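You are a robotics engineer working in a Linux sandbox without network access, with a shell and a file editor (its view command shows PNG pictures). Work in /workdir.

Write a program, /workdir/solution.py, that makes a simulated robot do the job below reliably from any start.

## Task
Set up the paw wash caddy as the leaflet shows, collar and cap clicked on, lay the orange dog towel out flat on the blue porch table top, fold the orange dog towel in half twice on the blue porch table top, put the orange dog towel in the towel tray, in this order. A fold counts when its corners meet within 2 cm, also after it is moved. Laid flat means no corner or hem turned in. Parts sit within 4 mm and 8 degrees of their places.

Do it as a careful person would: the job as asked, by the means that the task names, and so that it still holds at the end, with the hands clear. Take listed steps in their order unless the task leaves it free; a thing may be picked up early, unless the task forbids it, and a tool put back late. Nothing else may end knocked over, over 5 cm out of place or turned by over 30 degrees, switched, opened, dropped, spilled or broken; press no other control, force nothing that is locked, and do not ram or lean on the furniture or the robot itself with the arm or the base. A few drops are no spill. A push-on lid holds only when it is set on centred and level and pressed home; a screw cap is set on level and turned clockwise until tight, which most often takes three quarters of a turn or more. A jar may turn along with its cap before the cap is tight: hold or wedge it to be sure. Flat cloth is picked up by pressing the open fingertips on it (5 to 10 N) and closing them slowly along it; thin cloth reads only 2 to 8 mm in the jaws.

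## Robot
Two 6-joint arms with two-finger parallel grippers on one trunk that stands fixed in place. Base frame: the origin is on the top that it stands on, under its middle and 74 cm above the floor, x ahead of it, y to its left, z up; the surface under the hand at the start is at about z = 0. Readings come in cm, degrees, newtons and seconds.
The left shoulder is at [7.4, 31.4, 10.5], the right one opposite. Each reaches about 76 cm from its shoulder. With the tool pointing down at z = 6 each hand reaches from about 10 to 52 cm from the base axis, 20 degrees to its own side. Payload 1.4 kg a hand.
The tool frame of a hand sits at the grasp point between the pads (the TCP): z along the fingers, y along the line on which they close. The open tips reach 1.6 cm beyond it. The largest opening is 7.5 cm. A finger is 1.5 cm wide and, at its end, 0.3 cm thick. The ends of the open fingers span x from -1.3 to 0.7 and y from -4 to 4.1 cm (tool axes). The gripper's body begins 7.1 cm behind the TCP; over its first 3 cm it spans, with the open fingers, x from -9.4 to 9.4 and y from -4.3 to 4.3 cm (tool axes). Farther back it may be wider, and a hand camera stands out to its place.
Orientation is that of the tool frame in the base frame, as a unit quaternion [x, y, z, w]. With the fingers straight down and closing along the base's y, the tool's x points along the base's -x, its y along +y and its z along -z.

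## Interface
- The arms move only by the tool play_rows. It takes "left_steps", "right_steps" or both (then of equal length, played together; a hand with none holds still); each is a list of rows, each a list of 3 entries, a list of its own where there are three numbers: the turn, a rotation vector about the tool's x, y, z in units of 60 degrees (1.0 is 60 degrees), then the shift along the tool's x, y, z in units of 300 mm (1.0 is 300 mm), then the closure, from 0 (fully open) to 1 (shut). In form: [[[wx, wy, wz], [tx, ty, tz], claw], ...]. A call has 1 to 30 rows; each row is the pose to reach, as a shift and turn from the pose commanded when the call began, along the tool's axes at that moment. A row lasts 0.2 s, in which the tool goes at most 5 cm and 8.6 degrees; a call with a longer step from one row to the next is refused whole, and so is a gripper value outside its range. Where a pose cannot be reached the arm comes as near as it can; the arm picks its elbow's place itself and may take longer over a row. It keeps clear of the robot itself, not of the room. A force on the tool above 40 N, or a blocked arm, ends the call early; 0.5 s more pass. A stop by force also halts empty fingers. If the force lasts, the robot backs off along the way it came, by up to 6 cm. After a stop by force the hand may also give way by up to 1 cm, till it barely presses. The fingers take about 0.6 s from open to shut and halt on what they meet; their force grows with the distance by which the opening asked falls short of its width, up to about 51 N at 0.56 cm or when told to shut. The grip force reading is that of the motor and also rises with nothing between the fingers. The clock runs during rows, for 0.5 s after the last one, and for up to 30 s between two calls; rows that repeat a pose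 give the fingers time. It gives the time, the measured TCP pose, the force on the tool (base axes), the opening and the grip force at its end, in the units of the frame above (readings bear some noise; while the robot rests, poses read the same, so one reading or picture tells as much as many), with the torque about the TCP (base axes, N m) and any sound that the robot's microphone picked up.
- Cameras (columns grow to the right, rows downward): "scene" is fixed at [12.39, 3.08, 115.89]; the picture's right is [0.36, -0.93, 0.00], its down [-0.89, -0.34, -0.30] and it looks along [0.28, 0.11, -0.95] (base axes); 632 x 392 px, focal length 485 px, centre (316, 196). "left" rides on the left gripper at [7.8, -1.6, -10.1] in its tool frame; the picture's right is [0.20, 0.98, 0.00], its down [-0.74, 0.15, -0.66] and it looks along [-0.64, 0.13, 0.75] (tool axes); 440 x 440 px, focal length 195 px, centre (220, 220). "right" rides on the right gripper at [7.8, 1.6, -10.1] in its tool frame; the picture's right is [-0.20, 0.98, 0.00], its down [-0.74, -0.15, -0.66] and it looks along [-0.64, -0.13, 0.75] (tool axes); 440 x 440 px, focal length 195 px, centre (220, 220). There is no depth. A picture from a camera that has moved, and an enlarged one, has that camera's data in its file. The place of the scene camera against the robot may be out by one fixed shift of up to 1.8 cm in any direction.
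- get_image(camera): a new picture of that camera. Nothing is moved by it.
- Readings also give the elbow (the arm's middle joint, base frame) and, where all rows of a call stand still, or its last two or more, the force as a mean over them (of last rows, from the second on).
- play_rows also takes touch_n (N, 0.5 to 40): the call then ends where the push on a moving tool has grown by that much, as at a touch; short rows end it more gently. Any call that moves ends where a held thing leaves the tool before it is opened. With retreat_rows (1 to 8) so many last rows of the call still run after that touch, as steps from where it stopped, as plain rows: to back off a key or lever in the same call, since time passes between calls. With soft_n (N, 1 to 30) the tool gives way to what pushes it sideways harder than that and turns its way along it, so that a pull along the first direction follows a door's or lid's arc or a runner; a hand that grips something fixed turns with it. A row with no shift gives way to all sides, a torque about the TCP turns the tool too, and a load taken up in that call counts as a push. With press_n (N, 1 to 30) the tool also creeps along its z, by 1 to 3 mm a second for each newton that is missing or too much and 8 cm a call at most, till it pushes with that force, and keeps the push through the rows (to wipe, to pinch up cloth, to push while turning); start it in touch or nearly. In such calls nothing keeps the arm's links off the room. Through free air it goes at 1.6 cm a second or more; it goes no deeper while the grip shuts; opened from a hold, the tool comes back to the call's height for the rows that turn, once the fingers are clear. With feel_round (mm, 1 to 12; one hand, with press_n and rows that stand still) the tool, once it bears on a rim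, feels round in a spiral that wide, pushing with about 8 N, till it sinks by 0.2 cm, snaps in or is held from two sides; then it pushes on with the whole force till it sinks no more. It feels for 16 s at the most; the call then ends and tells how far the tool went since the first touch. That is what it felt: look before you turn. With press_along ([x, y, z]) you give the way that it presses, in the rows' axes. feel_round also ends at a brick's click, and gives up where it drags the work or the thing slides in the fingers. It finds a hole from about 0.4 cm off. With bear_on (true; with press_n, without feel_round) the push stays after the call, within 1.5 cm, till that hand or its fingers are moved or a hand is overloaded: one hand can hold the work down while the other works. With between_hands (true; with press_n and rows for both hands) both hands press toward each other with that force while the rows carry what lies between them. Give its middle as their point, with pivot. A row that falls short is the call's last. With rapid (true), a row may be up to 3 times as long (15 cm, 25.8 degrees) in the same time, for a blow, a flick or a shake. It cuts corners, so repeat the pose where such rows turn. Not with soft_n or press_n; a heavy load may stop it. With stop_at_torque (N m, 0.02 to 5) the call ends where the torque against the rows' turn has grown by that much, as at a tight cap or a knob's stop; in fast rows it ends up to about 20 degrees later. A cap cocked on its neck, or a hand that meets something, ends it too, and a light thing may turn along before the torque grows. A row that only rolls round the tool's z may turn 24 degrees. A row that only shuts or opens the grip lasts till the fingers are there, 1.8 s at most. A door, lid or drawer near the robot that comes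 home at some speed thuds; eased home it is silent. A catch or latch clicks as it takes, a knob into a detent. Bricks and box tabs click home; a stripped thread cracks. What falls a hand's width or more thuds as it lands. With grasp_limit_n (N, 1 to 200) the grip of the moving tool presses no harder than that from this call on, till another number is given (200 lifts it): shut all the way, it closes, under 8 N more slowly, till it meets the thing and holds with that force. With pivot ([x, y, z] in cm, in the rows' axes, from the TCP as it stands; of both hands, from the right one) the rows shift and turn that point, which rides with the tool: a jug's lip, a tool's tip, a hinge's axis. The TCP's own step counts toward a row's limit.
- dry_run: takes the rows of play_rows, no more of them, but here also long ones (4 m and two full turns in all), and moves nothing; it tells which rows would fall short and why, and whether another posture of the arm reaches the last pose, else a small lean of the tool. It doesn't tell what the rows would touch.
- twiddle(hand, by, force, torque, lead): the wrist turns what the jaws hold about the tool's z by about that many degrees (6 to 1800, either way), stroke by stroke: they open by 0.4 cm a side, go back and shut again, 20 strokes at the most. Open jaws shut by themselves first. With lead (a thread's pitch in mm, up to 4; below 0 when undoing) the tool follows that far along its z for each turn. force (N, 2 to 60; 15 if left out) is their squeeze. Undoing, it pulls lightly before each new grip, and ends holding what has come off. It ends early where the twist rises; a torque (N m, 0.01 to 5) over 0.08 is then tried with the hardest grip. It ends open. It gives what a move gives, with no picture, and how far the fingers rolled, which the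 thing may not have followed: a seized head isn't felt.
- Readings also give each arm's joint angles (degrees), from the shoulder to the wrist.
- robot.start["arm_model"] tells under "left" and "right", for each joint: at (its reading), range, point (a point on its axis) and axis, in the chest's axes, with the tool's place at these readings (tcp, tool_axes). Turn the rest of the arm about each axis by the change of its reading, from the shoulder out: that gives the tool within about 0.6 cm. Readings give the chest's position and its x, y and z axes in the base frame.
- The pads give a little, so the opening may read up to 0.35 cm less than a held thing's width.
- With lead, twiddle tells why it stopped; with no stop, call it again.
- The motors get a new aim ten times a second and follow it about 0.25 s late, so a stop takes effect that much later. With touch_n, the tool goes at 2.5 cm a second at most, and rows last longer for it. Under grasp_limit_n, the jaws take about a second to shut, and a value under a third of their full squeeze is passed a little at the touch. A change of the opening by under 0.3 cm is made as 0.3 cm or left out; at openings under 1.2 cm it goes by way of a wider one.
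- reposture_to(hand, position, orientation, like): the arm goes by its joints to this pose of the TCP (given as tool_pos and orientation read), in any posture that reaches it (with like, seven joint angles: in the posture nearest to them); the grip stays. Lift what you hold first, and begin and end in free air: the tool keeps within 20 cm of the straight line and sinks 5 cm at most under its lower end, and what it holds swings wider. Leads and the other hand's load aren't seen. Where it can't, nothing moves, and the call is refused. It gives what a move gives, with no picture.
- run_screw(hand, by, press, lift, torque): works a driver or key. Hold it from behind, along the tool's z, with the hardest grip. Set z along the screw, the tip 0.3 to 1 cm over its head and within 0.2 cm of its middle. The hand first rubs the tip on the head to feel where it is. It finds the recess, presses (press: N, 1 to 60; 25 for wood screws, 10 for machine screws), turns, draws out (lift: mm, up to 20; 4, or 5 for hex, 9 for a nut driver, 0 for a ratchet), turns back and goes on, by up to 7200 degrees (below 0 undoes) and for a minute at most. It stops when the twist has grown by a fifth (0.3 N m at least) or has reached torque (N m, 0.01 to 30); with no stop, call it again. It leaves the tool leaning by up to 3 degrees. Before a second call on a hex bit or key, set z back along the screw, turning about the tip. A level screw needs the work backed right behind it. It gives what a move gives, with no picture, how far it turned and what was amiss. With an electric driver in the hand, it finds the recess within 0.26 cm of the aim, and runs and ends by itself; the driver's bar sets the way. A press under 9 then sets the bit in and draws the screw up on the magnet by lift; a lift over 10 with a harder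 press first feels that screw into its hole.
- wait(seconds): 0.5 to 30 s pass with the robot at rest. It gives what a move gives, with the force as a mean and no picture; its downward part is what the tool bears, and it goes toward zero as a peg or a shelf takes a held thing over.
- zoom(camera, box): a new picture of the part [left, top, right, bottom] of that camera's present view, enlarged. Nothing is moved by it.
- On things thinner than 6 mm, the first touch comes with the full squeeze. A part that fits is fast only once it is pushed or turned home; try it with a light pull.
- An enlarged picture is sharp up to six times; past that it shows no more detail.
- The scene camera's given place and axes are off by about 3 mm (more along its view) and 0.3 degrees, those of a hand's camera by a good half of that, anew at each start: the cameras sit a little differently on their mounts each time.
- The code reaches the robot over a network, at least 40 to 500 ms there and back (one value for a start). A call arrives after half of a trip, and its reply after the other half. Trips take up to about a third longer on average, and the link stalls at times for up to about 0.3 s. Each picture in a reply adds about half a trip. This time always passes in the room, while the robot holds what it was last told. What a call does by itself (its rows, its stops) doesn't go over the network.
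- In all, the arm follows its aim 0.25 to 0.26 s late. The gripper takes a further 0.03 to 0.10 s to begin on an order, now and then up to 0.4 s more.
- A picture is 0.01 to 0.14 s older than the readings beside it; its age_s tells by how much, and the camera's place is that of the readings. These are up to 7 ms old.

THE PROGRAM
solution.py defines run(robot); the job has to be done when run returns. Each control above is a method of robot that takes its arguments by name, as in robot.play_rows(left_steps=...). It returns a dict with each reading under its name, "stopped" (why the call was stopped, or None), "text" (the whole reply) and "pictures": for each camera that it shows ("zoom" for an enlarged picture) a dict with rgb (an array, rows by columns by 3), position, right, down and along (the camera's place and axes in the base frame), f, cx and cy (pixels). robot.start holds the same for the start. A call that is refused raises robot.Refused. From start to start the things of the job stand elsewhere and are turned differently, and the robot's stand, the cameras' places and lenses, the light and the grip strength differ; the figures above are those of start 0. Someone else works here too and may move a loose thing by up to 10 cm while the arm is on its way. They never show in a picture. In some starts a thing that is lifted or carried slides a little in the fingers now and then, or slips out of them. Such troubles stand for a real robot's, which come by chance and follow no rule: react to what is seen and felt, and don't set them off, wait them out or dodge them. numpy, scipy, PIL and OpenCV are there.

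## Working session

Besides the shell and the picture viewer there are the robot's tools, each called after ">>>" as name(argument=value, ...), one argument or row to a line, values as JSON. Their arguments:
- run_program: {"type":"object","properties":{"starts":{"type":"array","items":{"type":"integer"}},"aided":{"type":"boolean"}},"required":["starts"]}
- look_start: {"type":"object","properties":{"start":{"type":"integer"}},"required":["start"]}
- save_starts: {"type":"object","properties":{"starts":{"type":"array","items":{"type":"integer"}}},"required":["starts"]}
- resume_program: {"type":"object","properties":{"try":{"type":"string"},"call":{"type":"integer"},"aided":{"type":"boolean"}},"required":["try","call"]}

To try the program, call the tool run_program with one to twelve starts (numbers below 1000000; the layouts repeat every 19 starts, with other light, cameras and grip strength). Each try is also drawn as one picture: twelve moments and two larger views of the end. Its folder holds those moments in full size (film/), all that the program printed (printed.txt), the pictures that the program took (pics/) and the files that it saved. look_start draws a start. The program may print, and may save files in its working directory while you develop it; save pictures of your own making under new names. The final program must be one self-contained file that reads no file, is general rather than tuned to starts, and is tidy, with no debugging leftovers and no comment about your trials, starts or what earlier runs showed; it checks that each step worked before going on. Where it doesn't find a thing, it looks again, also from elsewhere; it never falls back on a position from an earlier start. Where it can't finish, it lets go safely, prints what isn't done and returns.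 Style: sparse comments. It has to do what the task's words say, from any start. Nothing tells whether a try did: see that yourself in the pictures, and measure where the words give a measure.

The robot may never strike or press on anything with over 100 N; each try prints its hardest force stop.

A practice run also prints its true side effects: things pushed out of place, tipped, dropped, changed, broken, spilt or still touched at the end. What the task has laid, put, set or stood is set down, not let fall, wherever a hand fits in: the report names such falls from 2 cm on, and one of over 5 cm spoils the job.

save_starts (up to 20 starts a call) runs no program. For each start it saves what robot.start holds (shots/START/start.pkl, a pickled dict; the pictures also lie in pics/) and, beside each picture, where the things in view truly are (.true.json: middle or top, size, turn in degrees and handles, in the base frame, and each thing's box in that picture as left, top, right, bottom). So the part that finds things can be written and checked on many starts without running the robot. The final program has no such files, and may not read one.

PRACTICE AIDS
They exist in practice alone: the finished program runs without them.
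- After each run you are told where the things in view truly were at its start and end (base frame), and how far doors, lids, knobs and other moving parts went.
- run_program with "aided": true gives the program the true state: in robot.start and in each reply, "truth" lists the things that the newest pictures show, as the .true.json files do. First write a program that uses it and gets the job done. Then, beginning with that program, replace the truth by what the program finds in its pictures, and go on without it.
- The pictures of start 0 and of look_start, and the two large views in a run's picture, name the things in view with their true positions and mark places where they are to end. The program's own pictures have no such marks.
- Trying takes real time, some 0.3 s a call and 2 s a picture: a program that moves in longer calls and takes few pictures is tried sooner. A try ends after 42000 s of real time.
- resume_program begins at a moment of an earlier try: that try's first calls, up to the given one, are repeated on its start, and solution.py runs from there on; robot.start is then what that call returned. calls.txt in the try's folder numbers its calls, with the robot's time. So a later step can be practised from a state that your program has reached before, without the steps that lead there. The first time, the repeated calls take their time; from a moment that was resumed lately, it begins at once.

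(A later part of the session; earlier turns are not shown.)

```bash
cd /workdir && cat src/a_geom.py src/b_arm.py
```

```text
"""Sets up the paw wash caddy, then spreads and folds the dog towel and puts it in its tray."""
import cv2
import numpy as np
from scipy import ndimage
from scipy.optimize import least_squares
from scipy.spatial.transform import Rotation

UP = np.array([0.0, 0.0, 1.0])


class Failed(Exception):
    pass


def vec(*v):
    return np.array(v, float)


def unit(v):
    return v / (np.linalg.norm(v, axis=-1, keepdims=True) + 1e-12)


def turn(w):
    """Rotation matrix of a rotation vector (radians)."""
    return cv2.Rodrigues(np.asarray(w, float))[0]


def turn_of(R):
    return Rotation.from_matrix(R).as_rotvec()


def frame(p, R):
    T = np.eye(4)
    T[:3, :3], T[:3, 3] = R, p
    return T


def upright(p):
    return frame(p, np.eye(3))


def twist(x):
    return frame(x[:3], turn(x[3:6]))


def inv(T):
    return frame(-T[:3, :3].T @ T[:3, 3], T[:3, :3].T)


def apply(T, X):
    return np.asarray(X, float) @ T[:3, :3].T + T[:3, 3]


def shifted(T, d):
    return frame(T[:3, 3] + d, T[:3, :3])


def blend(A, B, t):
    R = turn(t * turn_of(B[:3, :3] @ A[:3, :3].T)) @ A[:3, :3]
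    return frame(A[:3, 3] + t * (B[:3, 3] - A[:3, 3]), R)


def gap(A, B):
    """Distance (cm) and angle (degrees) between two poses."""
    return np.linalg.norm(A[:3, 3] - B[:3, 3]), np.degrees(np.linalg.norm(turn_of(A[:3, :3].T @ B[:3, :3])))


def heading(v):
    return np.degrees(np.arctan2(v[1], v[0]))


def toward(deg):
    return vec(np.cos(np.radians(deg)), np.sin(np.radians(deg)), 0)


def wrap(deg, period=360):
    return (deg + period / 2) % period - period / 2


def hand_pose(p, yaw, pitch, roll=0.0):
    """Fingers down, leaning by pitch toward the heading yaw, then rolled about themselves."""
    y, t, r = np.radians([yaw, pitch, roll])
    return frame(p, turn([0, 0, y]) @ turn([0, -t, 0]) @ np.diag([-1.0, 1, -1]) @ turn([0, 0, r]))


class View:
    """A picture with its camera; T maps camera axes (right, down, along) to the room."""

    def __init__(self, rgb, T, f, c):
        self.rgb, self.T, self.f, self.c = rgb, T, f, np.asarray(c, float)

    @classmethod
    def of(cls, pic):
        R = Rotation.from_matrix(np.array([pic['right'], pic['down'], pic['along']], float).T).as_matrix()
        return cls(np.asarray(pic['rgb']), frame(pic['position'], R), pic['f'], (pic['cx'] - 0.5, pic['cy'] - 0.5))

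    def at(self, T):
        return View(self.rgb, T, self.f, self.c)

    @property
    def eye(self):
        return self.T[:3, 3]

    def project(self, X):
        d = (np.asarray(X, float) - self.eye) @ self.T[:3, :3]
        return self.c + self.f * d[..., :2] / np.maximum(d[..., 2:], 0.1)

    def ray(self, uv):
        d = (np.asarray(uv, float) - self.c) / self.f
        return np.concatenate([d, np.ones_like(d[..., :1])], -1) @ self.T[:3, :3].T

    def on_plane(self, uv, z):
        d = self.ray(uv)
        return self.eye + d * ((z - self.eye[2]) / np.minimum(d[..., 2:], -1e-3))

    def inside(self, uv, margin=1.0):
        h, w = self.rgb.shape[:2]
        return ((uv[..., 0] > margin) & (uv[..., 0] < w - 1 - margin)
                & (uv[..., 1] > margin) & (uv[..., 1] < h - 1 - margin))


def sample(img, uv):
    """Bilinear look-up of img at an array of (column, row) points."""
    flat = np.asarray(uv, np.float32).reshape(-1, 2)
    n = len(flat)
    grid = np.zeros((n // 1000 + 1, 1000, 2), np.float32)
    grid.reshape(-1, 2)[:n] = np.clip(flat, -1e4, 1e4)
    out = cv2.remap(img, grid, None, cv2.INTER_LINEAR, borderMode=cv2.BORDER_REPLICATE)
    return out.reshape((-1,) + img.shape[2:])[:n].reshape(np.shape(uv)[:-1] + img.shape[2:])
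JOINTS = [0, 1, 3, 4, 5, 6]
DRAG = vec(0.18, 1.0, 0.7, 0.7, 0.5, 0.45)
STIFFNESS = np.radians([80, 80, 80, 10, 10, 10])
RUN_UP = vec(0.5, 0.9, 0.9, 1.0, 0.9, 1.0)
OPEN = 7.5
DEG6 = vec(1, 1, 1, *np.radians([1, 1, 1]))


class Arm:
    """Kinematics and state of one arm. `errors` holds base shift, joint offsets and camera shift."""

    def __init__(self, side, start):
        self.side = side
        self.out = 1 if side == 'left' else -1
        m = start['arm_model'][side]
        chest = np.array(start['chest position'], float)
        self.zero = np.array(m['at'], float)[JOINTS]
        self.range = np.array(m['range'], float)[JOINTS]
        self.points = np.array(m['point'], float)[JOINTS] + chest
        self.axes = unit(np.array(m['axis'], float)[JOINTS])
        self.tool = frame(m['tcp'] + chest, Rotation.from_matrix(np.array(m['tool_axes']).T).as_matrix())
        self.base = self.points[0] * [1, 1, 0]
        self.errors = np.zeros(18)
        self.claw = 0.0
        self.lag = np.array([-DRAG, DRAG])
        self.update(start)
        self.aim = self.q.copy()
        self.synced = False
        self.mount = inv(self.read) @ View.of(start['pictures'][side]).T

    def update(self, reply):
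        s = self.side
        self.read = frame(reply[s + '_tool_pos'], Rotation.from_quat(reply[s + '_orientation']).as_matrix())
        rounded = np.array(reply[s + '_joint angles'], float)[JOINTS]
        exact = self.solve(self.read, rounded)
        self.q = rounded if exact is None else (rounded + exact) / 2
        self.force = np.array(reply[s + '_contact_force'], float)
        self.opening = reply[s + '_opening']

    def chain(self, q):
        R, t, points, axes = np.eye(3), np.zeros(3), [], []
        for point, axis, a in zip(self.points, self.axes, np.radians(q - self.zero)):
            points.append(R @ point + t)
            axes.append(R @ axis)
            Q = turn(axis * a)
            R, t = R @ Q, R @ (point - Q @ point) + t
        return frame(t, R) @ self.tool, np.array(points), np.array(axes)

    def solve(self, T, q):
        q = np.array(q, float)
        for _ in range(20):
            now, points, axes = self.chain(q)
            e = np.r_[T[:3, 3] - now[:3, 3], 20 * turn_of(T[:3, :3] @ now[:3, :3].T)]
            if np.abs(e).max() < 2e-3:
                return q
            J = np.vstack([np.cross(axes, now[:3, 3] - points).T, 20 * axes.T])
            step = np.linalg.solve(J.T @ J + 0.05 * np.eye(6), J.T @ e)
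            q += np.degrees(step * min(1, 0.5 / np.abs(step).max()))
        return None

    def stand(self, errors):
        return frame(self.base, np.eye(3)) @ twist(errors[:6] * DEG6) @ frame(-self.base, np.eye(3))

    def pose(self, q=None, errors=None):
        """Where the tool truly is at these readings."""
        errors = self.errors if errors is None else errors
        return self.stand(errors) @ self.chain((self.q if q is None else q) + errors[6:12])[0]

    def lens(self, errors=None):
        return self.mount @ twist((self.errors if errors is None else errors)[12:] * DEG6)

    def camera(self, q=None, errors=None):
        return self.pose(q, errors) @ self.lens(errors)

    def ik(self, T, near=None, margin=3.5):
        """Readings at which the tool truly has this pose, or None."""
        if near is None:
            bearing = heading(T[:3, 3] - self.base)
            near = vec(self.axes[0, 2] * bearing, 30, 85, 45, 90, 0)
            for roll in (0, 70, -70):
                q = self.ik(T, near + [0, 0, 0, 0, 0, roll], margin)
                if q is not None:
                    return q
            return None
        q = self.solve(inv(self.stand(self.errors)) @ T, near + self.errors[6:12])
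        if q is None:
            return None
        q -= self.errors[6:12]
        return q if (q > self.range[:, 0] + margin).all() and (q < self.range[:, 1] - margin).all() else None

    def trail(self, way):
        """How far each joint stays behind its aim when it moves this way (1 or -1)."""
        return np.where(way > 0, self.lag[1], self.lag[0])

    def learn(self, way):
        """Takes the present lag as that of the joints that have just come this way (0: unknown)."""
        lag = np.clip(self.aim - self.q, -2.5 * DRAG - 0.3, 2.5 * DRAG + 0.3)
        change = np.where(way == 0, 0, lag - self.trail(way))
        self.lag = self.lag + change * np.where([way < 0, way > 0], 1.0, 0.5)
        middle = self.lag.mean(0)
        half = np.clip((self.lag[1] - self.lag[0]) / 2, 0.6 * DRAG, 1.6 * DRAG)
        middle = np.where(way == 0, middle, lag - way * half)
        self.lag = np.array([middle - half, middle + half])

    def jacobian(self, q, point):
        """Shift (cm) and turn (degrees) of a point of the room that rides with the tool, per degree."""
        _, points, axes = self.chain(q + self.errors[6:12])
        stand = self.stand(self.errors)
        axes = axes @ stand[:3, :3].T
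        return np.vstack([np.radians(1) * np.cross(axes, point - apply(stand, points)).T, axes.T])

    def strain(self, q, point, force):
        """How far the aim has to lie beyond q for the tool to exert this force at that point."""
        return self.jacobian(q, point)[:3].T @ force / np.radians(100) / STIFFNESS

    def bearing(self, p):
        return heading(p - self.base)

    def links(self, q=None):
        """Balls (centres, radii) that wrap the arm up to the wrist."""
        P = apply(self.stand(self.errors), self.chain((self.q if q is None else q) + self.errors[6:12])[1])
        P[0, 2] = 0
        balls = [(a + t * (b - a), r) for a, b, r in zip(P[:-1], P[1:], (5, 5, 6, 4.5, 4.5))
                 for t in np.linspace(0, 1, int(np.linalg.norm(b - a) / 3) + 2)]
        return np.array([c for c, _ in balls]), np.array([r for _, r in balls], float)


def hand_shape(opening):
    """Balls (centres in tool axes, radii) that wrap the fingers and the gripper's body."""
    balls = []
    for z in np.arange(1.2, -6.1, -0.8):
        thick = np.interp(-z, [-1.6, 5.5], [0.2, 1.15])
        heel = np.interp(-z, [-1.6, 2.5, 4, 5.2], [-1.1, -5, -6.5, -9.4])
        for x in np.linspace(0.5 - thick, heel + thick, int((0.5 - heel) / 1.2) + 2):
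            balls += [(x, s * (opening / 2 + thick), z, thick + 0.15) for s in (1, -1)]
    balls += [(x, y, -7.4, 1.4) for x in np.linspace(-8.2, -0.6, 5) for y in np.linspace(-4, 4, 5)]
    balls += [(-4.4, 0, z, 3.3) for z in (-10, -13, -16)]
    balls = np.array(balls)
    return balls[:, :3], balls[:, 3]


def hand_balls(arm, opening):
    centres, radii = hand_shape(opening)
    eye = arm.mount[:3, 3] - 1.1 * arm.mount[:3, 2]
    rod = [eye + t * (vec(-2, 0, -12) - eye) for t in (0, 0.25, 0.45, 0.65, 0.85)]
    return np.vstack([centres, rod]), np.r_[radii, 1.9, 1, 1, 1, 1]


class Body:
    """Both arms, moved through rows that are worked out in joint angles."""

    def __init__(self, robot):
        self.robot = robot
        self.left, self.right = Arm('left', robot.start), Arm('right', robot.start)
        self.arms = (self.left, self.right)
        self.heard = ''

    def call(self, name, **args):
        try:
            reply = getattr(self.robot, name)(**args)
        except self.robot.Refused as why:
            raise Failed(f'{name} was refused: {why}')
        for arm in self.arms:
            if arm.side + '_tool_pos' in reply:
                arm.update(reply)
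        self.heard += str(reply.get('heard', ''))
        dbg_call(self, name, args, reply)  #DBG
        return reply

    def sync(self, arm):
        """After a stop the commanded pose is unknown: command one outright."""
        T = arm.chain(np.clip(arm.aim, arm.range[:, 0] + 2, arm.range[:, 1] - 2))[0]
        self.call('reposture_to', hand=arm.side, position=T[:3, 3].tolist(),
                  orientation=Rotation.from_matrix(T[:3, :3]).as_quat().tolist(),
                  like=np.insert(arm.q, 2, 0).tolist())
        arm.aim, arm.synced = arm.solve(T, arm.aim), True

    def play(self, paths, claws=None, **options):
        """paths: {arm: joint angles, one set a row}. Returns the last reply; ends at a stop."""
        n = max(len(p) for p in paths.values())
        claws = {arm: np.atleast_1d((claws or {}).get(arm, arm.claw)) for arm in paths}
        for first in range(0, n, 30):
            args = dict(options)
            for arm, path in paths.items():
                part, shut = ([rows[min(k, len(rows) - 1)] for k in range(first, min(n, first + 30))]
                              for rows in (path, claws[arm]))
                back = inv(arm.chain(arm.aim)[0])
                steps = [back @ arm.chain(q)[0] for q in part]
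                args[arm.side + '_steps'] = [[(np.degrees(turn_of(D[:3, :3])) / 60).tolist(),
                                              (D[:3, 3] / 30).tolist(), float(c)] for D, c in zip(steps, shut)]
                arm.aim, arm.claw = np.array(part[-1]), shut[-1]
            reply = self.call('play_rows', **args)
            short = any('out of reach' in key for key in reply)
            if reply['stopped'] or short or 'press_n' in options:
                for arm in paths:
                    arm.aim, arm.synced = arm.q.copy(), False
                reply['stopped'] = reply['stopped'] or (short and 'out of reach') or None
                break
        return reply

    @staticmethod
    def split(arm, stops, speed):
        """Rows through these joint angles, at most `speed` cm each."""
        rows, last = [], arm.aim
        for q in stops:
            far, angle = gap(arm.chain(last)[0], arm.chain(q)[0])
            swing = np.abs(q - last).max()
            n = int(max(far / speed, angle / min(6.0, 3 * speed), swing / min(5.0, 3 * speed))) + 1
            rows += [last + (q - last) * k / n for k in range(1, n + 1)]
            last = q
        return rows

    @staticmethod
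    def line(arm, poses, step=2.0, begin=None):
        """Joint angles along straight lines through true poses."""
        q = arm.q if begin is None else begin
        last, out = arm.pose(q), []
        for T in poses:
            far, angle = gap(last, T)
            n = int(max(far / step, angle / 6)) + 1
            for k in range(1, n + 1):
                q = arm.ik(blend(last, T, k / n), q, margin=2.5 if k == n else 0.5)
                if q is None:
                    raise Failed(f'the {arm.side} hand cannot reach {np.round(T[:3, 3])}')
                out.append(q)
            last = T
        return out

    @staticmethod
    def lead(arm, path):
        """Adds to a path what each joint needs to overcome its friction."""
        out, last, ahead = [], arm.q, np.clip(arm.aim - arm.q, *arm.lag)
        for q in path:
            ahead = np.clip(ahead + 12 * DRAG * (q - last), *arm.lag)
            out.append(np.clip(q + ahead, arm.range[:, 0] + 1.2, arm.range[:, 1] - 1.2))
            last = q
        return out

    def follow(self, arm, path, speed=3.0, claw=None, **options):
        rows = self.split(arm, self.lead(arm, path), speed)
        return self.play({arm: rows}, None if claw is None else {arm: claw}, **options)

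    def move(self, arm, *poses, speed=3.0, claw=None, **options):
        return self.follow(arm, self.line(arm, poses, 0.8 * speed), speed, claw, **options)

    def arrive(self, arm, T, away):
        """Backs off toward `away` and comes to T in one run of every joint, so that their lag repeats."""
        back, goal = self.line(arm, [shifted(T, away), T], 99)[-2:]
        way = np.where(goal >= back, 1, -1)
        back = goal - way * np.maximum(np.abs(goal - back), RUN_UP)
        aims = [back + arm.trail(np.where(way * (back - arm.q) < 0, -way, way)), back + arm.trail(way), goal + arm.trail(way)]
        rows = self.split(arm, aims[:1], 1.5) + aims[:1] + [aims[1] + t * (aims[2] - aims[1]) for t in (0.25, 0.5, 0.75, 1, 1, 1)]
        reply = self.play({arm: rows})
        if not reply['stopped']:
            arm.learn(way)
        return reply

    def grip(self, arm, width, rows=3, **options):
        return self.play({arm: [arm.aim] * rows}, {arm: float(np.clip(1 - width / OPEN, 0, 1))}, **options)
```

```bash
cd /workdir && cat src/c_edges.py src/d_caddy.py src/e_parts.py
```

```text
def ring(radius, z=0.0, n=48, centre=(0, 0)):
    """Points of a level circle, and their outward normals."""
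    a = np.linspace(0, 2 * np.pi, n, endpoint=False)
    out = np.stack([np.cos(a), np.sin(a), 0 * a], 1)
    return out * radius + [centre[0], centre[1], z], out


def blurred(rgb, blur=0.8):
    return cv2.GaussianBlur(rgb.astype(np.float32), (0, 0), blur)


def hidden(view, X, balls):
    """Which of the points X lie behind one of the balls, as the camera sees them."""
    centres, radii = balls
    if not len(centres):
        return np.zeros(len(X), bool)
    d, c = X - view.eye, centres - view.eye
    far = np.linalg.norm(d, axis=1)
    along = (d / far[:, None]) @ c.T
    miss2 = (c ** 2).sum(1) - along ** 2
    return ((miss2 < radii ** 2) & (along > radii) & (along < far[:, None])).any(1)


def join(*groups):
    return np.vstack([g[0] for g in groups]), np.concatenate([g[1] for g in groups])


NOTHING = (np.zeros((0, 3)), np.zeros(0))


def edge_normals(view, P, tangent, outward):
    u = view.project(P)
    t = view.project(P + 0.01 * tangent) - u
    n = unit(np.stack([-t[:, 1], t[:, 0]], 1))
    return u, n * np.where(((view.project(P + 0.01 * outward) - u) * n).sum(1) < 0, -1, 1)[:, None]


def search_edges(img, u, n, reach, strength):
    """The best step along each normal. strength(inner, outer) rates the colours on its two sides."""
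    pace = max(0.5, reach / 16)
    s = np.arange(-reach - 1.5, reach + 1.51, pace)
    k = max(1, int(round(1.0 / pace)))
    v = sample(img, u[:, None] + n[:, None] * s[None, :, None])
    rate, s = strength(v[:, :-2 * k], v[:, 2 * k:]), s[k:-k]
    best = np.clip((rate * (1 - 0.3 * (s / s[-1]) ** 2)).argmax(1), 1, len(s) - 2)
    a, b, c = (rate[np.arange(len(u)), best + d] for d in (-1, 0, 1))
    fine = np.clip(0.5 * (a - c) / np.minimum(a - 2 * b + c, -1e-6), -1, 1)
    return u + n * (s[best] + pace * fine)[:, None], b


def fit_steps(residual, x, weight, prior, steps=3):
    """Robust Gauss-Newton; residual(x) is in units of its noise, prior is an information matrix about 0."""
    for _ in range(steps):
        r = residual(x)
        J = np.stack([(residual(x + 1e-3 * e) - r) / 1e-3 for e in np.eye(len(x))], 1)
        w = weight / (1 + r ** 2 / 4) ** 2
        H = J.T @ (J * w[:, None])
        x = x - np.linalg.solve(H + prior, J.T @ (w * r) + prior @ x)
    return x, H
CADDY_SIDE, CADDY_TOP, CADDY_FLOOR = 15.0, 3.0, 0.5
HOLES = {'washer': (3.06, 3.33, 3.0), 'soap': (4.06, -4.3, 2.1),
         'brush': (-4.68, 3.35, 1.8), 'balm': (-4.0, -4.28, 1.5)}


def flat_pose(x):
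    return frame([x[0], x[1], 0], turn([0, 0, np.radians(x[2])]))


class Caddy:
    """The caddy as a landmark: the rims of its empty holes, and its sides."""
    name, half = 'caddy', (CADDY_SIDE / 2, CADDY_SIDE / 2)

    def __init__(self, filled):
        self.filled = filled

    def edges(self, eye):
        """Edge points, their outward ways, and which of them surely rise in tone that way."""
        rims = [ring(r, CADDY_TOP, 48, (x, y)) for name, (x, y, r) in HOLES.items() if name not in self.filled]
        P, N = (np.vstack(a) for a in zip(sides(self.half, 0.5, CADDY_TOP), *rims))
        if not rims:
            P[((eye - P) * N).sum(1) > 0, 2] = 0.05
        return P, N, (np.arange(len(P)) >= 96) | (not rims)

    @staticmethod
    def tone(rgb):
        return rgb.mean(-1)

    @staticmethod
    def ratio(rgb):
        return np.log(rgb + 12).mean(-1)


class Tray:
    """The tray as a landmark: its outline against the blue top."""
    name, half = 'tray', (14.0, 10.0)

    def edges(self, eye):
        P, N = sides(self.half, 2.0, CADDY_TOP - 0.08)
        P[((eye - P) * N).sum(1) > 0, 2] = 0.3
        return P, N, np.ones(len(P), bool)

    @staticmethod
    def tone(rgb):
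        return rgb[..., 2] - rgb[..., 0]

    @staticmethod
    def ratio(rgb):
        return np.log((rgb[..., 2] + 12) / (rgb[..., 0] + 12))


def sides(half, short, z):
    """Points along the sides of a rectangle, and their outward ways."""
    P, N = [], []
    for k, n in enumerate((vec(1, 0, 0), vec(0, 1, 0), vec(-1, 0, 0), vec(0, -1, 0))):
        along = np.linspace(-1, 1, 24) * (half[1 - k % 2] - short)
        P, N = P + [n * half[k % 2] + np.outer(along, np.cross(UP, n)) + z * UP], N + [np.tile(n, (24, 1))]
    return np.vstack(P), np.vstack(N)


def search_mark(view, mark, around, reach, yaws, step):
    """The place near `around` where the landmark's edges show best, and a score up to 1."""
    n, pad = int(reach / step), int((np.hypot(*mark.half) + 8) / step)
    line = np.arange(-n - pad, n + pad + 1) * step
    X, Y = np.meshgrid(around[0] + line, around[1] + line, indexing='ij')
    uv = view.project(np.stack([X, Y, 0 * X + CADDY_TOP], -1))
    tone = np.where(view.inside(uv), sample(mark.ratio(blurred(view.rgb)), uv), np.nan)
    best, eye = (-1, None), view.eye - [around[0], around[1], 0]
    for yaw in yaws:
        T = flat_pose([0, 0, yaw])
        P, N, sure = mark.edges(apply(inv(T), eye))
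        keep = sure & (np.arange(len(P)) % 3 == 0)
        P, N = apply(T, P[keep]), apply(T, N[keep])
        P += (eye - P) * ((CADDY_TOP - P[:, 2]) / (eye[2] - P[:, 2]))[:, None]
        inner, outer = (np.clip(np.rint((P + d * N)[:, :2] / step).astype(int) + pad, 0, 2 * pad)
                        for d in vec(-1, 1) * mark.half[0] / 15)
        score = 0
        for (a, b), (c, d) in zip(inner, outer):
            rise = tone[c:c + 2 * n + 1, d:d + 2 * n + 1] - tone[a:a + 2 * n + 1, b:b + 2 * n + 1]
            score = score + np.nan_to_num(np.clip(rise, -0.5, 0.6)) / (0.6 * len(P))
        i, j = np.unravel_index(score.argmax(), score.shape)
        if score[i, j] > best[0]:
            best = (score[i, j], vec(X[i + pad, 0], Y[0, j + pad], yaw))
    return best[1], best[0]


def fit_mark(view, mark, C, blockers=NOTHING, spread=(3, 3, 1.5, 2, 2, 5)):
    """Fits a landmark's edges from its rough pose C. Gives its pose as this view has it, the
    information of that pose (about its own axes) and the share of edge that matched."""
    P, N, sure = mark.edges(apply(inv(C), view.eye))
    W = apply(C, P)
    keep = view.inside(view.project(W), 4) & ~hidden(view, W, blockers)
    P, N, sure = P[keep], N[keep], sure[keep]
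    if sure.sum() < 24:
        return C, np.zeros((6, 6)), 0.0
    img = mark.tone(blurred(view.rgb))
    scale = view.f / np.linalg.norm(C[:3, 3] - view.eye)
    x, prior = np.zeros(6), np.diag(1 / vec(*spread) ** 2)

    def strength(inner, outer):
        return np.where(sure[:, None], outer - inner, np.abs(outer - inner))

    def residual(x):
        return ((view.project(apply(C @ twist(x * DEG6), P)) - found) * n).sum(1) / max(0.4, 0.15 * reach * scale)

    for reach in (0.11 * mark.half[0], 0.065 * mark.half[0], 0.04 * mark.half[0], 0.027 * mark.half[0]):
        T = C @ twist(x * DEG6)
        u, n = edge_normals(view, apply(T, P), np.cross(N, UP) @ T[:3, :3].T, N @ T[:3, :3].T)
        found, power = search_edges(img, u, n, max(2.0, reach * scale), strength)
        x, H = fit_steps(residual, x, (power > 3) * np.where(sure, 1.0, 0.3 * (reach < 0.4)), prior)
    return C @ twist(x * DEG6), H / 12, ((np.abs(residual(x)) < 2.5) & (power > 3))[sure].mean()


class Survey:
    """Works out the errors of both arms and of the scene camera from pictures of landmarks."""
    ARM = np.r_[1.5, 1.5, 0.8, 0.6, 1.0, 0.3, 1.0, 1.2, 1.2, 2.5, 2.0, 3.0, 0.15, 0.15, 0.25, 0.2, 0.2, 0.2]
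    SCENE = vec(1.0, 1.0, 1.0, 0.25, 0.25, 0.25)
    PLAY = vec(0.08, 0.08, 0.08, 0.25, 0.25, 0.25)

    def __init__(self, body, scene):
        self.body, self.scene_as_given = body, scene
        self.x = np.zeros(42)
        self.places = []
        self.sightings = []

    def scene(self, x=None):
        e = (self.x if x is None else x)[36:42] * DEG6
        return frame(self.scene_as_given[:3, 3] + e[:3], turn(e[3:]) @ self.scene_as_given[:3, :3])

    def camera(self, arm, q, x):
        if arm is None:
            return self.scene(x)
        return arm.camera(q, x[:18] if arm.side == 'left' else x[18:36])

    def add(self, k, arm, q, view, seen, H):
        """Notes that this view shows the landmark at place k with the pose `seen`."""
        play = np.zeros((6, 6))
        if arm is not None:
            S = inv(seen) @ arm.pose(q)
            lever = np.eye(6)
            lever[:3, 3:] = np.cross(S[:3, 3], np.eye(3)).T * np.radians(1)
            play = lever @ np.diag(self.PLAY ** 2) @ lever.T
        root = np.linalg.cholesky(np.linalg.inv(np.linalg.inv(H + 1e-4 * np.eye(6)) + play)).T
        self.sightings.append((arm, q, inv(view.T) @ seen, root, k))

    def misfit(self, x, sighting):
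        arm, q, seen, root, k = sighting
        D = inv(self.camera(arm, q, x) @ seen) @ flat_pose(x[42 + 3 * k:45 + 3 * k])
        return root @ np.r_[D[:3, 3], np.degrees(turn_of(D[:3, :3]))]

    def solve(self, steps=2):
        spread = np.r_[self.ARM, self.ARM, self.SCENE, np.full(3 * len(self.places), 1e3)]
        x = np.r_[self.x, np.ravel(self.places)]
        for _ in range(steps):
            H, g = np.diag(1 / spread ** 2), x / spread ** 2
            for s in self.sightings:
                first = 36 if s[0] is None else 0 if s[0].side == 'left' else 18
                own = np.r_[first:first + (6 if s[0] is None else 18), 42 + 3 * s[4]:45 + 3 * s[4]]
                r = self.misfit(x, s)
                J = np.stack([(self.misfit(x + 1e-3 * np.eye(len(x))[i], s) - r) / 1e-3 for i in own], 1)
                w = 1 / (1 + r @ r / 40) if len(self.sightings) > 6 and s is not self.sightings[-1] else 1
                H[np.ix_(own, own)] += w * J.T @ J
                g[own] += w * J.T @ r
            x = x - np.linalg.solve(H, g)
        self.x, self.places = x[:42], list(x[42:].reshape(-1, 3))
        self.body.left.errors, self.body.right.errors = x[:18], x[18:36]
class Part:
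    """A turned part. profile: (radius, height, colour up to the next point), from the foot's rim to the axis."""

    def __init__(self, name, profile, grip, rims=()):
        self.name, self.grip, self.rims = name, grip, rims
        self.r, self.z = (np.array([p[k] for p in profile], float) for k in (0, 1))
        self.colours = [p[2] for p in profile[:-1]]
        self.radius, self.height = self.r.max(), self.z.max()
        self.normal = unit(np.stack([np.diff(self.z), -np.diff(self.r)], 1))
        self.width = 2 * self.radius_at(grip)
        self.skin = self.spread()

    def radius_at(self, z):
        return np.interp(z, self.z + 1e-4 * np.arange(len(self.z)), self.r, left=0, right=0)

    def balls(self, T):
        """Balls that roughly fill the part at pose T."""
        size = min(self.radius, self.height / 2)
        levels = np.linspace(0.6 * size, self.height - 0.6 * size, int(self.height / size) + 1)
        c, r = [(0, 0, z) for z in levels], [min(size, self.radius_at(z)) for z in levels]
        if self.radius > size:
            c, r = c + list(ring(self.radius - size + 0.2, size, 10)[0]), r + [size] * 10
        return apply(T, c), np.array(r) + 0.15

    def covers(self, T, eye, X, slack=0.0):
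        """Which of the points X the part hides from the eye."""
        back = inv(T)
        X, eye = apply(back, X), apply(back, eye)
        way = unit(eye - X)
        nearest = ((self.height / 2 * UP - X) * way).sum(1)
        t = nearest[:, None] + np.linspace(-1, 1, 50) * (self.height / 2 + self.radius)
        Y = X[:, None] + way[:, None] * t[..., None]
        solid = (Y[..., 2] > -slack) & (Y[..., 2] < self.height + slack)
        reach = self.radius_at(np.clip(Y[..., 2], 0.01, self.height - 0.05)) + slack
        return (solid & (np.hypot(Y[..., 0], Y[..., 1]) < reach) & (t > 0.05)).any(1)

    def outline(self, eye):
        """Points of its edges as seen from `eye` (own axes), with their tangents and outward ways."""
        far, side = np.hypot(eye[0], eye[1]) + 1e-6, np.arctan2(eye[1], eye[0])
        P, tangent, outward = [], [], []
        normals = np.vstack([[0, -1], self.normal])
        for k, (r, z) in enumerate(zip(self.r[:-1], self.z[:-1])):
            a, b = normals[k], normals[k + 1]
            p, n = ring(r, z, int(20 + 16 * r))
            face = [((n * m[0] + m[1] * UP) * (eye - p)).sum(1) > 0 for m in (a, b)]
            if a[0] * b[1] - a[1] * b[0] > 1e-3:
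                on = face[0] != face[1]
                mid = unit(a + b)
                P, tangent, outward = P + [p[on]], tangent + [np.cross(UP, n[on])], outward + [n[on] * mid[0] + mid[1] * UP]
            length = np.hypot(self.r[k + 1] - r, self.z[k + 1] - z)
            cos = (r - b[1] * (eye[2] - z) / b[0]) / far if b[0] > 0.05 else 2
            if abs(cos) < 1 and length > 0.4:
                t = (np.arange(int(length / 0.25)) + 0.5)[:, None] / int(length / 0.25)
                for angle in side + np.arccos(cos) * vec(1, -1):
                    n = toward(np.degrees(angle))
                    lo, hi = n * r + z * UP, n * self.r[k + 1] + self.z[k + 1] * UP
                    P, tangent = P + [lo + t * (hi - lo)], tangent + [np.tile(unit(hi - lo), (len(t), 1))]
                    outward = outward + [np.tile(n * b[0] + b[1] * UP, (len(t), 1))]
        P, tangent, outward = np.vstack(P), np.vstack(tangent), np.vstack(outward)
        seen = ~self.covers(np.eye(4), eye, P + 0.06 * outward)
        P, tangent, outward = P[seen], tangent[seen], outward[seen]
        for r, z in self.rims:
            p, n = ring(r, z, int(20 + 16 * r))
            on = ((eye - p) * n).sum(1) > (0 if r < self.radius_at(z - 0.02) - 0.05 else 0.3 * far)
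            on &= eye[2] > z + 1 or r > self.radius_at(z - 0.02) - 0.05
            P, tangent, outward = np.vstack([P, p[on]]), np.vstack([tangent, np.cross(UP, n[on])]), np.vstack([outward, n[on]])
        return P, tangent, outward

    def spread(self):
        """Points spread over its surface, with normals, areas and colours."""
        out = []
        for k, colour in enumerate(self.colours):
            length = np.hypot(self.r[k + 1] - self.r[k], self.z[k + 1] - self.z[k])
            rows = int(length / 1.3) + 1
            for t in (np.arange(rows) + 0.5) / rows if colour else ():
                r, z = (v[k] + t * (v[k + 1] - v[k]) for v in (self.r, self.z))
                for p, n in zip(*ring(r, z, 10)):
                    out.append((p, n * self.normal[k, 0] + self.normal[k, 1] * UP, r * length / rows, colour))
        return [np.array(column) for column in zip(*out)]


PARTS = {part.name: part for part in (
    Part('washer', [(2.8, 0, 'teal'), (2.8, 6.8, None), (2.63, 6.85, 'teal'), (2.63, 8.2, 'teal'),
                    (2.33, 8.2, None), (0, 8.2, None)], 5.6, [(2.33, 8.2)]),
    Part('liner', [(2.2, 0, 'lime'), (2.2, 8.9, 'lime'), (1.8, 8.9, None), (0, 8.9, None)], 8.3),
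    Part('collar', [(3.0, 0, 'white'), (3.0, 2.5, 'white'), (2.8, 2.7, 'white'), (1.7, 2.7, None),
                    (0, 2.7, None)], 2.05, [(1.7, 2.7)]),
    Part('soap', [(1.9, 0, 'amber'), (1.9, 2.7, 'label'), (1.9, 6.7, 'amber'), (1.9, 8.05, 'amber'),
                  (1.75, 8.2, 'amber'), (1.4, 8.2, 'white'), (1.4, 9.85, 'white'), (1.27, 10, 'white'),
                  (0, 10, None)], 6.6),
    Part('brush', [(1.6, 0, 'bristle'), (1.6, 1.8, 'wood'), (1.6, 3.1, 'wood'), (0.85, 4.0, 'wood'),
                   (1.2, 5.2, 'wood'), (1.2, 6.6, 'wood'), (0.9, 7, 'wood'), (0, 7, None)], 5.8),
    Part('balm', [(1.3, 0, 'pink'), (1.3, 2.5, 'label'), (1.3, 4.8, 'pink'), (1.3, 5.7, 'pink'), (1.18, 5.8, None),
                  (0.97, 5.8, 'wax'), (0.97, 7.3, 'wax'), (0.8, 7.5, 'wax'), (0, 7.5, None)], 4.9),
    Part('cap', [(1.3, 0, 'pink'), (1.3, 1.95, 'pink'), (1.17, 2.1, 'pink'), (0, 2.1, None)], 2.0))}


def tones(rgb, blur=0.8):
    """Two logarithmic colour ratios and the brightness."""
    L = np.log(blurred(rgb, blur) + 12)
    return np.dstack([L[..., 0] - L[..., 1], L[..., 2] - L[..., 1], L.mean(2)])


def fit_part(view, part, T, spread, mask, slack=0.6, squash=0.0):
    """Fits a part's edges from its rough pose T. spread: how far it may shift along its own axes (cm), tilt
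    about its grip point (degrees) and be squashed along its y (percent). mask tests for hidden points.
    Gives the pose, the share of edge that matched and the squash."""
    x, prior = np.zeros(6), np.diag(1 / np.maximum(spread, 1e-3) ** 2)
    img, centre = tones(view.rgb, 1.0) * np.float32([1, 1, 0.3]), upright(part.grip * UP)

    def moved(x):
        return T @ centre @ twist(x * DEG6 * [1, 1, 1, 1, 1, 0]) @ inv(centre)

    def shaped(x):
        return moved(x) @ np.diag([1, 1 - (squash + x[5]) / 100, 1, 1])

    def residual(x):
        return ((view.project(apply(shaped(x), P)) - found) * n).sum(1) / max(0.5, 0.2 * pixels)

    for reach in (slack, 0.5 * slack, 0.2, 0.12):
        now = shaped(x)
        P, tangent, outward = part.outline(apply(np.linalg.inv(now), view.eye))
        W = apply(now, P)
        keep = view.inside(view.project(W), 4) & ~mask(view, W)
        if keep.sum() < 12:
            return T, 0.0, squash
        P, W, R = P[keep], W[keep], now[:3, :3]
        u, n = edge_normals(view, W, tangent[keep] @ R.T, outward[keep] @ R.T)
        pixels = reach * view.f / np.linalg.norm(W.mean(0) - view.eye)
        found, power = search_edges(img, u, n, max(2.0, pixels), lambda a, b: np.linalg.norm(a - b, axis=2))
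        x, _ = fit_steps(residual, x, np.clip(power / 0.1, 0, 1) / 6, prior)
    return moved(x), ((np.abs(residual(x)) < 2.5) & (power > 0.04)).mean(), squash + x[5]
```

```bash
cd /workdir && cat src/f_find.py src/m_job.py
```

```text
# Hue (degrees), its spread, least saturation and the range of brightness, all against the table top.
COLOURS = {'teal': (176, 16, 0.42, -2.4, 0.2), 'lime': (253, 14, 0.5, -2.0, 0.5), 'pink': (18, 14, 0.42, -1.9, 0.3),
           'amber': (300, 13, 0.42, -1.4, 0.4), 'wood': (312, 12, 0.38, -2.4, -0.3), 'wax': (293, 18, 0.18, -0.7, 0.7),
           'towel': (331, 10, 0.6, -2.8, 0.2)}
TABLE_TINT = vec(-0.17, 0.14)


def tints(rgb, blur=0.7):
    L = np.log(blurred(rgb, blur) + 4)
    return np.dstack([L[..., 0] - L[..., 1], L[..., 2] - L[..., 1], L.mean(2)])


def table_tone(view, blockers):
    """The tints of the bare table top in this view."""
    X = np.array([(x, y, 0) for x in range(24, 58) for y in range(-22, 68)], float)
    uv = view.project(X)
    t = sample(tints(view.rgb), uv[view.inside(uv) & ~hidden(view, X, blockers)])
    t = t[(np.abs(t[:, :2] - TABLE_TINT).max(1) < 0.3) & (t[:, 2] > np.median(t[:, 2]) - 0.15)]
    if len(t) < 20:
        raise Failed('the table top is not in view')
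    return np.median(t[t[:, 1] - t[:, 0] >= np.percentile(t[:, 1] - t[:, 0], 30)], 0)


def ramp(v, lo, hi):
    return np.clip((v - lo) / (hi - lo), 0, 1)


def colour_maps(rgb, table, names=None):
    """How well each pixel fits each colour, from 0 to 1."""
    t = tints(rgb) - np.float32(np.r_[table[:2] - TABLE_TINT, table[2]])
    a, b, light = t[..., 0], t[..., 1], t[..., 2]
    hue, strength = np.degrees(np.arctan2(b, a)), np.hypot(a, b)
    maps = {name: np.exp(-(wrap(hue - h) / (1.3 * spread)) ** 4) * ramp(strength, 0.6 * least, least)
            * ramp(light, lo - 0.3, lo) * ramp(light, hi + 0.3, hi)
            for name, (h, spread, least, lo, hi) in COLOURS.items() if names is None or name in names}
    if 'wood' in maps:
        maps['wood'] *= 1 - 0.8 * cv2.dilate(cv2.erode(maps['towel'], np.ones((3, 3))), np.ones((5, 5)))
    pale = ramp(np.hypot(a - 0.03, b + 0.04), 0.24, 0.14) * ramp(b - a, 0.2, 0.08)
    maps['white'] = pale * ramp(light, -1.3, -0.9)
    maps['label'] = ramp(np.hypot(a - 0.1, b + 0.13), 0.35, 0.2) * ramp(light, -1.4, -1.0)
    maps['bristle'] = ramp(np.hypot(a - 0.05, b + 0.15), 0.35, 0.2) * ramp(light, -0.1, -0.4) * ramp(light, -2.2, -1.8)
    return {name: m.astype(np.float32) for name, m in maps.items()}


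def silhouette(view, part, T, grow=0.0):
    """Convex outline of a part in the picture."""
    P = np.vstack([ring(r + grow, z + grow * np.sign(z - 1), 14)[0] for r, z in zip(part.r[:-1], part.z[:-1])])
    return cv2.convexHull(np.clip(view.project(apply(T, P)), -3000, 3000).astype(np.int32))


class Evidence:
    """The colours of a view, and which of its pixels are free of the robot and of what is known."""

    def __init__(self, view, table, blockers):
        self.view, self.maps = view, colour_maps(view.rgb, table)
        self.free = np.ones(view.rgb.shape[:2], np.float32)
        depth = (blockers[0] - view.eye) @ view.T[:3, 2]
        for uv, far, r in zip(view.project(blockers[0]), depth, blockers[1]):
            if far > r + 0.5 and np.abs(uv).max() < 3000:
                cv2.circle(self.free, (int(uv[0]), int(uv[1])), int(view.f * r / far + 1), 0, -1)
        self.free[[0, -1]], self.free[:, [0, -1]] = 0, 0

    def explain(self, part, T):
        if (T[:3, 3] - self.view.eye) @ self.view.T[:3, 2] > 4:
            cv2.fillConvexPoly(self.free, silhouette(self.view, part, T, 0.25), 0)

    def rate(self, part, R, spots):
        """For the part, turned by R, at each of these spots: how well it fits, and how much of it shows."""
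        view = self.view
        P, N, area, colours = part.skin
        W = spots[:, None] + P @ R.T
        way = unit(view.eye - W)
        uv = view.project(W)
        shown = area * np.clip((way * (N @ R.T)).sum(2) - 0.15, 0, 1) * ((W - view.eye) @ view.T[:3, 2] > 3)
        weight = shown * sample(self.free, uv)
        fits, counts = 0, 0
        for colour in set(colours):
            on = colours == colour
            m = np.maximum(self.maps[colour], 0.8 * self.maps[colours[0]]) if colour == 'label' else self.maps[colour]
            total = weight[:, on].sum(1) + 1e-9
            fits, counts = fits + (sample(m, uv[:, on]) * weight[:, on]).sum(1) / total ** 0.5, counts + total ** 0.5
        # Just outside of it, its colours should end.
        axis, middle = R[:, 2], spots + R[:, 2] * part.height / 2
        sight = unit(view.eye - middle)
        across = unit(np.cross(sight, axis) + 1e-6)
        ahead = np.cross(across, sight)
        flat = np.cross(across, axis)
        halo = [middle + t * part.height * axis + s * (part.radius + 0.7) * across for t in (-0.35, 0, 0.35) for s in (1, -1)]
        halo += [middle + s * (part.height / 2 * axis + 0.7 * ahead + k * flat * part.radius_at(part.height / 2 * (1 + 0.95 * s)))
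                 + d * 0.6 * part.radius * across for s in (1, -1) for d in (-1, 0, 1)
                 for k in [np.sign((sight * axis).sum(1))[:, None] * (1 - 0.2 * abs(d))]]
        uv = view.project(np.stack(halo, 1))
        own = np.max([self.maps[c] for c in set(colours) - {'label', 'bristle'}], 0)
        spill = sample(own * self.free, uv).mean(1)
        return fits / counts - 0.9 * spill, weight.sum(1) / (shown.sum(1) + 1e-9)


def rate_all(evidence, part, R, spots):
    """Scores of the part at these spots over all the views, and how much was seen of it."""
    rated = np.array([e.rate(part, R, spots) for e in evidence])
    seen = rated[:, 1] ** 2
    return (rated[:, 0] * seen).sum(0) / (seen.sum(0) + 0.15), seen.sum(0)


def grid(xs, ys, step, z=0.0):
    X, Y = np.meshgrid(np.arange(xs[0], xs[1] + 1e-6, step), np.arange(ys[0], ys[1] + 1e-6, step))
    return np.stack([X.ravel(), Y.ravel(), np.full(X.size, z)], 1)


def search_standing(evidence, part, spots):
    """Where among these spots the part stands, and the score of that."""
    likely = np.zeros(len(spots), bool)
    for e in evidence:
        own = np.max([e.maps[c] for c in set(part.skin[3]) - {'label', 'bristle'}], 0)
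        likely |= sample(cv2.dilate(own * e.free, np.ones((5, 5))), e.view.project(spots + (part.height - 0.3) * UP + [0.8 * part.r[-2], 0, 0])) > 0.3
    if not likely.any():
        return spots[0], 0.0
    spot = spots[likely][rate_all(evidence, part, np.eye(3), spots[likely])[0].argmax()]
    near = spot + grid((-0.9, 0.9), (-0.9, 0.9), 0.15)
    score = rate_all(evidence, part, np.eye(3), near)[0]
    return near[score > score.max() - 0.04].mean(0), score.max()


def carve(evidence, colour, xs, ys, top):
    """Posts (x, y, radius, height) wherever all views show this colour."""
    ground = grid(xs, ys, 1.5)
    height = np.zeros(len(ground))
    for z in np.arange(0.5, top, 1.0):
        seen = vetoes = 0
        for e in evidence:
            uv = e.view.project(ground + z * UP)
            free = (sample(e.free, uv) > 0.9) & ((ground + z * UP - e.view.eye) @ e.view.T[:3, 2] > 3)
            shows = sample(cv2.morphologyEx(e.maps[colour], cv2.MORPH_CLOSE, np.ones((9, 9))), uv) > 0.3
            seen, vetoes = seen + (free & shows), vetoes + (free & ~shows)
        height[(seen > 0) & (vetoes == 0) & ((height > 0) | (z < 3))] = z + 0.5
    return np.c_[ground[:, :2], np.full(len(ground), 0.7), height][height > 0]
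class Worker(Body):
    """Looking and getting about among the things on the table."""

    def __init__(self, robot):
        super().__init__(robot)
        self.cameras = {name: View.of(pic) for name, pic in robot.start['pictures'].items()}
        self.survey = Survey(self, self.cameras['scene'].T)
        self.posts = {'unknown': PARTS_BLANKET, 'towel': (42, -10, 24, 7.5), 'mast': (0, 0, 6, 150)}
        self.tables = {}
        self.load = {arm: NOTHING for arm in self.arms}
        self.filled = []
        self.marks = {'caddy': Caddy(self.filled), 'tray': Tray()}
        self.index = {}

    def place(self, name):
        return flat_pose(self.survey.places[self.index[name]])

    @property
    def caddy(self):
        return self.place('caddy')

    def look(self, arm=None, at=None, pad=0.0):
        """A picture of a hand's camera or the scene camera, enlarged on the points `at` if given."""
        name = 'scene' if arm is None else arm.side
        T = self.survey.scene() if arm is None else arm.camera()
        whole = self.cameras[name].at(T)
        if at is not None:
            at = np.atleast_2d(at)
            uv = whole.project(at)
            size = np.array(whole.rgb.shape[1::-1])
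            rim = 3 + pad * whole.f / np.linalg.norm(at - whole.eye, axis=1).min()
            lo, hi = np.clip(uv.min(0) - rim, 0, size), np.clip(uv.max(0) + rim, 0, size)
            half = size * np.clip(((hi - lo) / size).max(), 1 / 6, 1) / 2
            if half[0] < 0.45 * size[0]:
                mid = np.clip((lo + hi) / 2, half, size - half)
                box = np.rint(np.r_[mid - half, mid + half]).astype(int).tolist()
                return View.of(self.call('zoom', camera=name, box=box)['pictures']['zoom']).at(T)
        return View.of(self.call('get_image', camera=name)['pictures'][name]).at(T)

    def hand(self, arm, q=None, opening=None, loaded=True):
        centres, radii = hand_balls(arm, arm.opening if opening is None else opening)
        if loaded:
            centres, radii = join((centres, radii), self.load[arm])
        return apply(arm.pose(q), centres), radii

    def robot_balls(self):
        return join(*[part for arm in self.arms for part in (self.hand(arm), arm.links())])

    def blockers(self):
        return self.robot_balls()

    def evidence(self, arm=None, at=None, pad=0.0):
        name = 'scene' if arm is None else arm.side
        balls = join(*[b for a in self.arms for b in (self.hand(a, loaded=a is not arm), a.links())])
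        if name not in self.tables:
            self.tables[name] = table_tone(self.look(arm), balls)
        return Evidence(self.look(arm, at, pad), self.tables[name], balls)

    def clear(self, arm, path, opening=None, ignore=()):
        """The least distance of the hand and its load from the things about and from its own shoulder."""
        centres, radii = join(hand_balls(arm, arm.opening if opening is None else opening), self.load[arm])
        posts = np.vstack([post for name, post in self.posts.items() if name not in ignore]
                          + [(*a.base[:2], 6.5, 15) for a in self.arms])
        least = 20.0
        for q in path:
            c = apply(arm.pose(q), centres)
            near = posts[np.hypot(*(posts[:, :2] - c[:, :2].mean(0)).T) < posts[:, 2] + 22]
            if len(near):
                out = np.hypot(c[:, None, 0] - near[:, 0], c[:, None, 1] - near[:, 1]) - near[:, 2]
                up = c[:, None, 2] - near[:, 3]
                d = np.hypot(np.maximum(out, 0), np.maximum(up, 0)) + np.minimum(np.maximum(out, up), 0)
                least = min(least, (d.min(1) - radii).min())
        return least

    def upward(self, arm, q, height):
        """Joint angles over the same spot at this height, leaning out as far as that needs."""
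        T = arm.pose(q)
        axis = np.cross(toward(arm.bearing(T[:3, 3])), UP)
        for lean in range(0, 70, 4):
            high = arm.ik(frame([T[0, 3], T[1, 3], max(height, T[2, 3])], turn(axis * np.radians(lean)) @ T[:3, :3]), q)
            if high is not None:
                return high
        return q

    def travel(self, arm, goal, claw=None, speed=4.0, ignore=()):
        """Goes to these joint angles, over the things on the table."""
        if not arm.synced:
            self.sync(arm)
        need = min(2.0, self.clear(arm, [arm.q], None, ignore) - 0.2, self.clear(arm, [goal], None, ignore) - 0.2)
        floor = min(3.0, *[self.hand(arm, q)[0][:, 2].min() - 0.3 for q in (arm.q, goal)])
        best = (-99, None)
        for height in (None, 12, 15, 18, 21, 24, 28):
            stops = [goal] if height is None else [self.upward(arm, arm.q, height), self.upward(arm, goal, height), goal]
            path = self.split(arm, stops, 2.5)
            low = min(self.hand(arm, q)[0][:, 2].min() for q in path)
            room = min(self.clear(arm, path, None, ignore), need + low - floor)
            best = max(best, (room, stops), key=lambda b: b[0])
            if room >= need:
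                break
        dbg('travel', arm.side, arm.pose(goal)[:3, 3], 'height', height, 'room', round(best[0], 1), round(need, 1))  #DBG
        stops = best[1]
        stops[-1] = self.lead(arm, stops)[-1]
        reply = self.play({arm: self.split(arm, stops, speed)}, None if claw is None else {arm: claw})
        if reply['stopped']:
            raise Failed(f"the {arm.side} hand was stopped on its way: {reply['stopped']}")

    def park(self, arms, region):
        """Folds the arms back to where they hide the least of these points from the scene camera."""
        view = self.cameras['scene'].at(self.survey.scene())
        for arm in arms:
            options = []
            for swing in (0, 25, 50, 75, 100):
                for radius in (17, 24):
                    q = arm.ik(hand_pose(arm.base + radius * toward(arm.out * swing) + 22 * UP, arm.out * swing, 32))
                    if q is not None:
                        hides = hidden(view, region, join(self.hand(arm, q), arm.links(q))).mean()
                        options.append((hides + 1e-4 * np.abs(q - arm.q).max(), q))
            self.travel(arm, min(options, key=lambda o: o[0])[1])

    def viewpoint(self, arm, spot, targets, yaw, pitch, roll=0, share=0.9):
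        """Joint angles near the given hand pose from which the camera sees the targets past the fingers."""
        whole = self.cameras[arm.side]
        tries = sorted((abs(a) + 1.5 * abs(b), a, b) for a in range(-60, 61, 10) for b in range(-24, 41, 8))
        for _, a, b in tries:
            T = hand_pose(spot, yaw + a, pitch + b, roll)
            view = whole.at(T @ arm.lens())
            seen = view.inside(view.project(targets), 25) & ((targets - view.eye) @ view.T[:3, 2] > 3)
            if seen.mean() < share:
                continue
            q = arm.ik(T, margin=5)
            if q is not None and self.clear(arm, [q]) > 2.5 and (seen & ~hidden(view, targets, self.hand(arm, q))).mean() >= share:
                return q
        return None

    def outline(self, name):
        half = self.marks[name].half
        return apply(self.place(name), sides(half, 0.5, CADDY_TOP)[0][::3])

    def sight_mark(self, name, arm, reach=0.0, turns=(0,)):
        """Fits a landmark in a new picture and adds it to the survey. Tells if it showed."""
        mark, C, here = self.marks[name], self.place(name), self.survey.places[self.index[name]]
        view = self.look(arm, self.outline(name), reach + 1)
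        if reach:
            C = flat_pose(search_mark(view, mark, here, reach, here[2] + np.array(turns), mark.half[0] / 30)[0])
        C, H, matched = fit_mark(view, mark, C, self.blockers())
        D = inv(self.place(name)) @ C  #DBG
        dbg('sight', name, arm and arm.side, D[:3, 3], np.degrees(turn_of(D[:3, :3])), round(matched, 2))  #DBG
        dbg_part('mark', view, [(mark, C)])  #DBG
        if matched < 0.6:
            return False
        self.survey.add(self.index[name], arm, None if arm is None else arm.q, view, C, H)
        self.survey.solve()
        return True

    def find_mark(self, name, arm, around):
        """Finds a landmark with the scene camera, moving this arm aside if need be."""
        for attempt in range(3):
            place, score = search_mark(self.look(), self.marks[name], around, 40, np.arange(-180, 180, 5), 0.5)
            dbg('find', name, place, round(score, 2))  #DBG
            self.index[name] = len(self.survey.places)
            self.survey.places.append(place)
            if score > 0.45 and self.sight_mark(name, None, 1.5, (-3, 0, 3)):
                return
            self.survey.places.pop()
            swing = arm.out * (100 - 40 * attempt)
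            self.travel(arm, arm.ik(hand_pose(arm.base + 22 * toward(swing) + 22 * UP, swing, 32)))
        raise Failed(f'the {name} was not found')

    def calibrate(self, arm, name, spots, share=0.9):
        """Looks at a landmark from many postures. spots: bearing, radius, height, pitch and roll of the hand."""
        for k, (bearing, radius, height, pitch, roll) in enumerate(spots):
            spot = arm.base + radius * toward(bearing) + height * UP
            targets = self.outline(name)
            yaw = bearing + 0.5 * wrap(heading(targets.mean(0) - spot + 12 * toward(bearing)) - bearing)
            q = self.viewpoint(arm, spot, targets, yaw, pitch, roll, share)
            if q is None:
                dbg('no viewpoint', k)  #DBG
                continue
            self.travel(arm, q)
            known = sum(s[0] is arm for s in self.survey.sightings)
            self.sight_mark(name, arm, 7 if known < 2 else 3, np.arange(-8, 9, 2) if known < 3 else (0,))
        if sum(s[0] is arm for s in self.survey.sightings) < 4:
            raise Failed(f'the {arm.side} hand camera did not see the {name} often enough')
        self.survey.solve(3)

    def get_ready(self):
        for arm in self.arms:
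            arm.aim = self.upward(arm, arm.q, arm.read[2, 3] + 1.5)
            self.sync(arm)
        self.park(self.arms, PARTS_AREA)
        self.find_mark('caddy', self.left, (45, 20))
        self.calibrate(self.left, 'caddy', LEFT_SPOTS)


PARTS_BLANKET = [(45, 15, 26, 10.5), (45, 50, 26, 10.5)]
PARTS_AREA = grid((22, 58), (0, 62), 6, 2.0)
LEFT_SPOTS = [(0, 36, 18, 22, 0), (8, 40, 20, 28, 25), (-10, 43, 16, 22, -30), (-35, 36, 16, 12, 0),
              (-45, 25, 16, 8, -35), (0, 21, 17, 10, 30), (5, 28, 24, 35, -20), (45, 24, 16, 8, 0),
              (35, 34, 17, 15, 35), (20, 42, 17, 22, -15), (-20, 42, 20, 30, 10)]
RIGHT_SPOTS = [(0, 22, 19, 12, -20), (0, 32, 22, 22, 15), (5, 42, 22, 30, -10), (-20, 42, 18, 25, 30),
               (-35, 27, 17, 8, 0), (22, 46, 17, 28, -25), (35, 36, 16, 12, 0), (45, 25, 16, 8, 30),
               (20, 30, 27, 35, -30), (25, 38, 12, 10, 20)]
```

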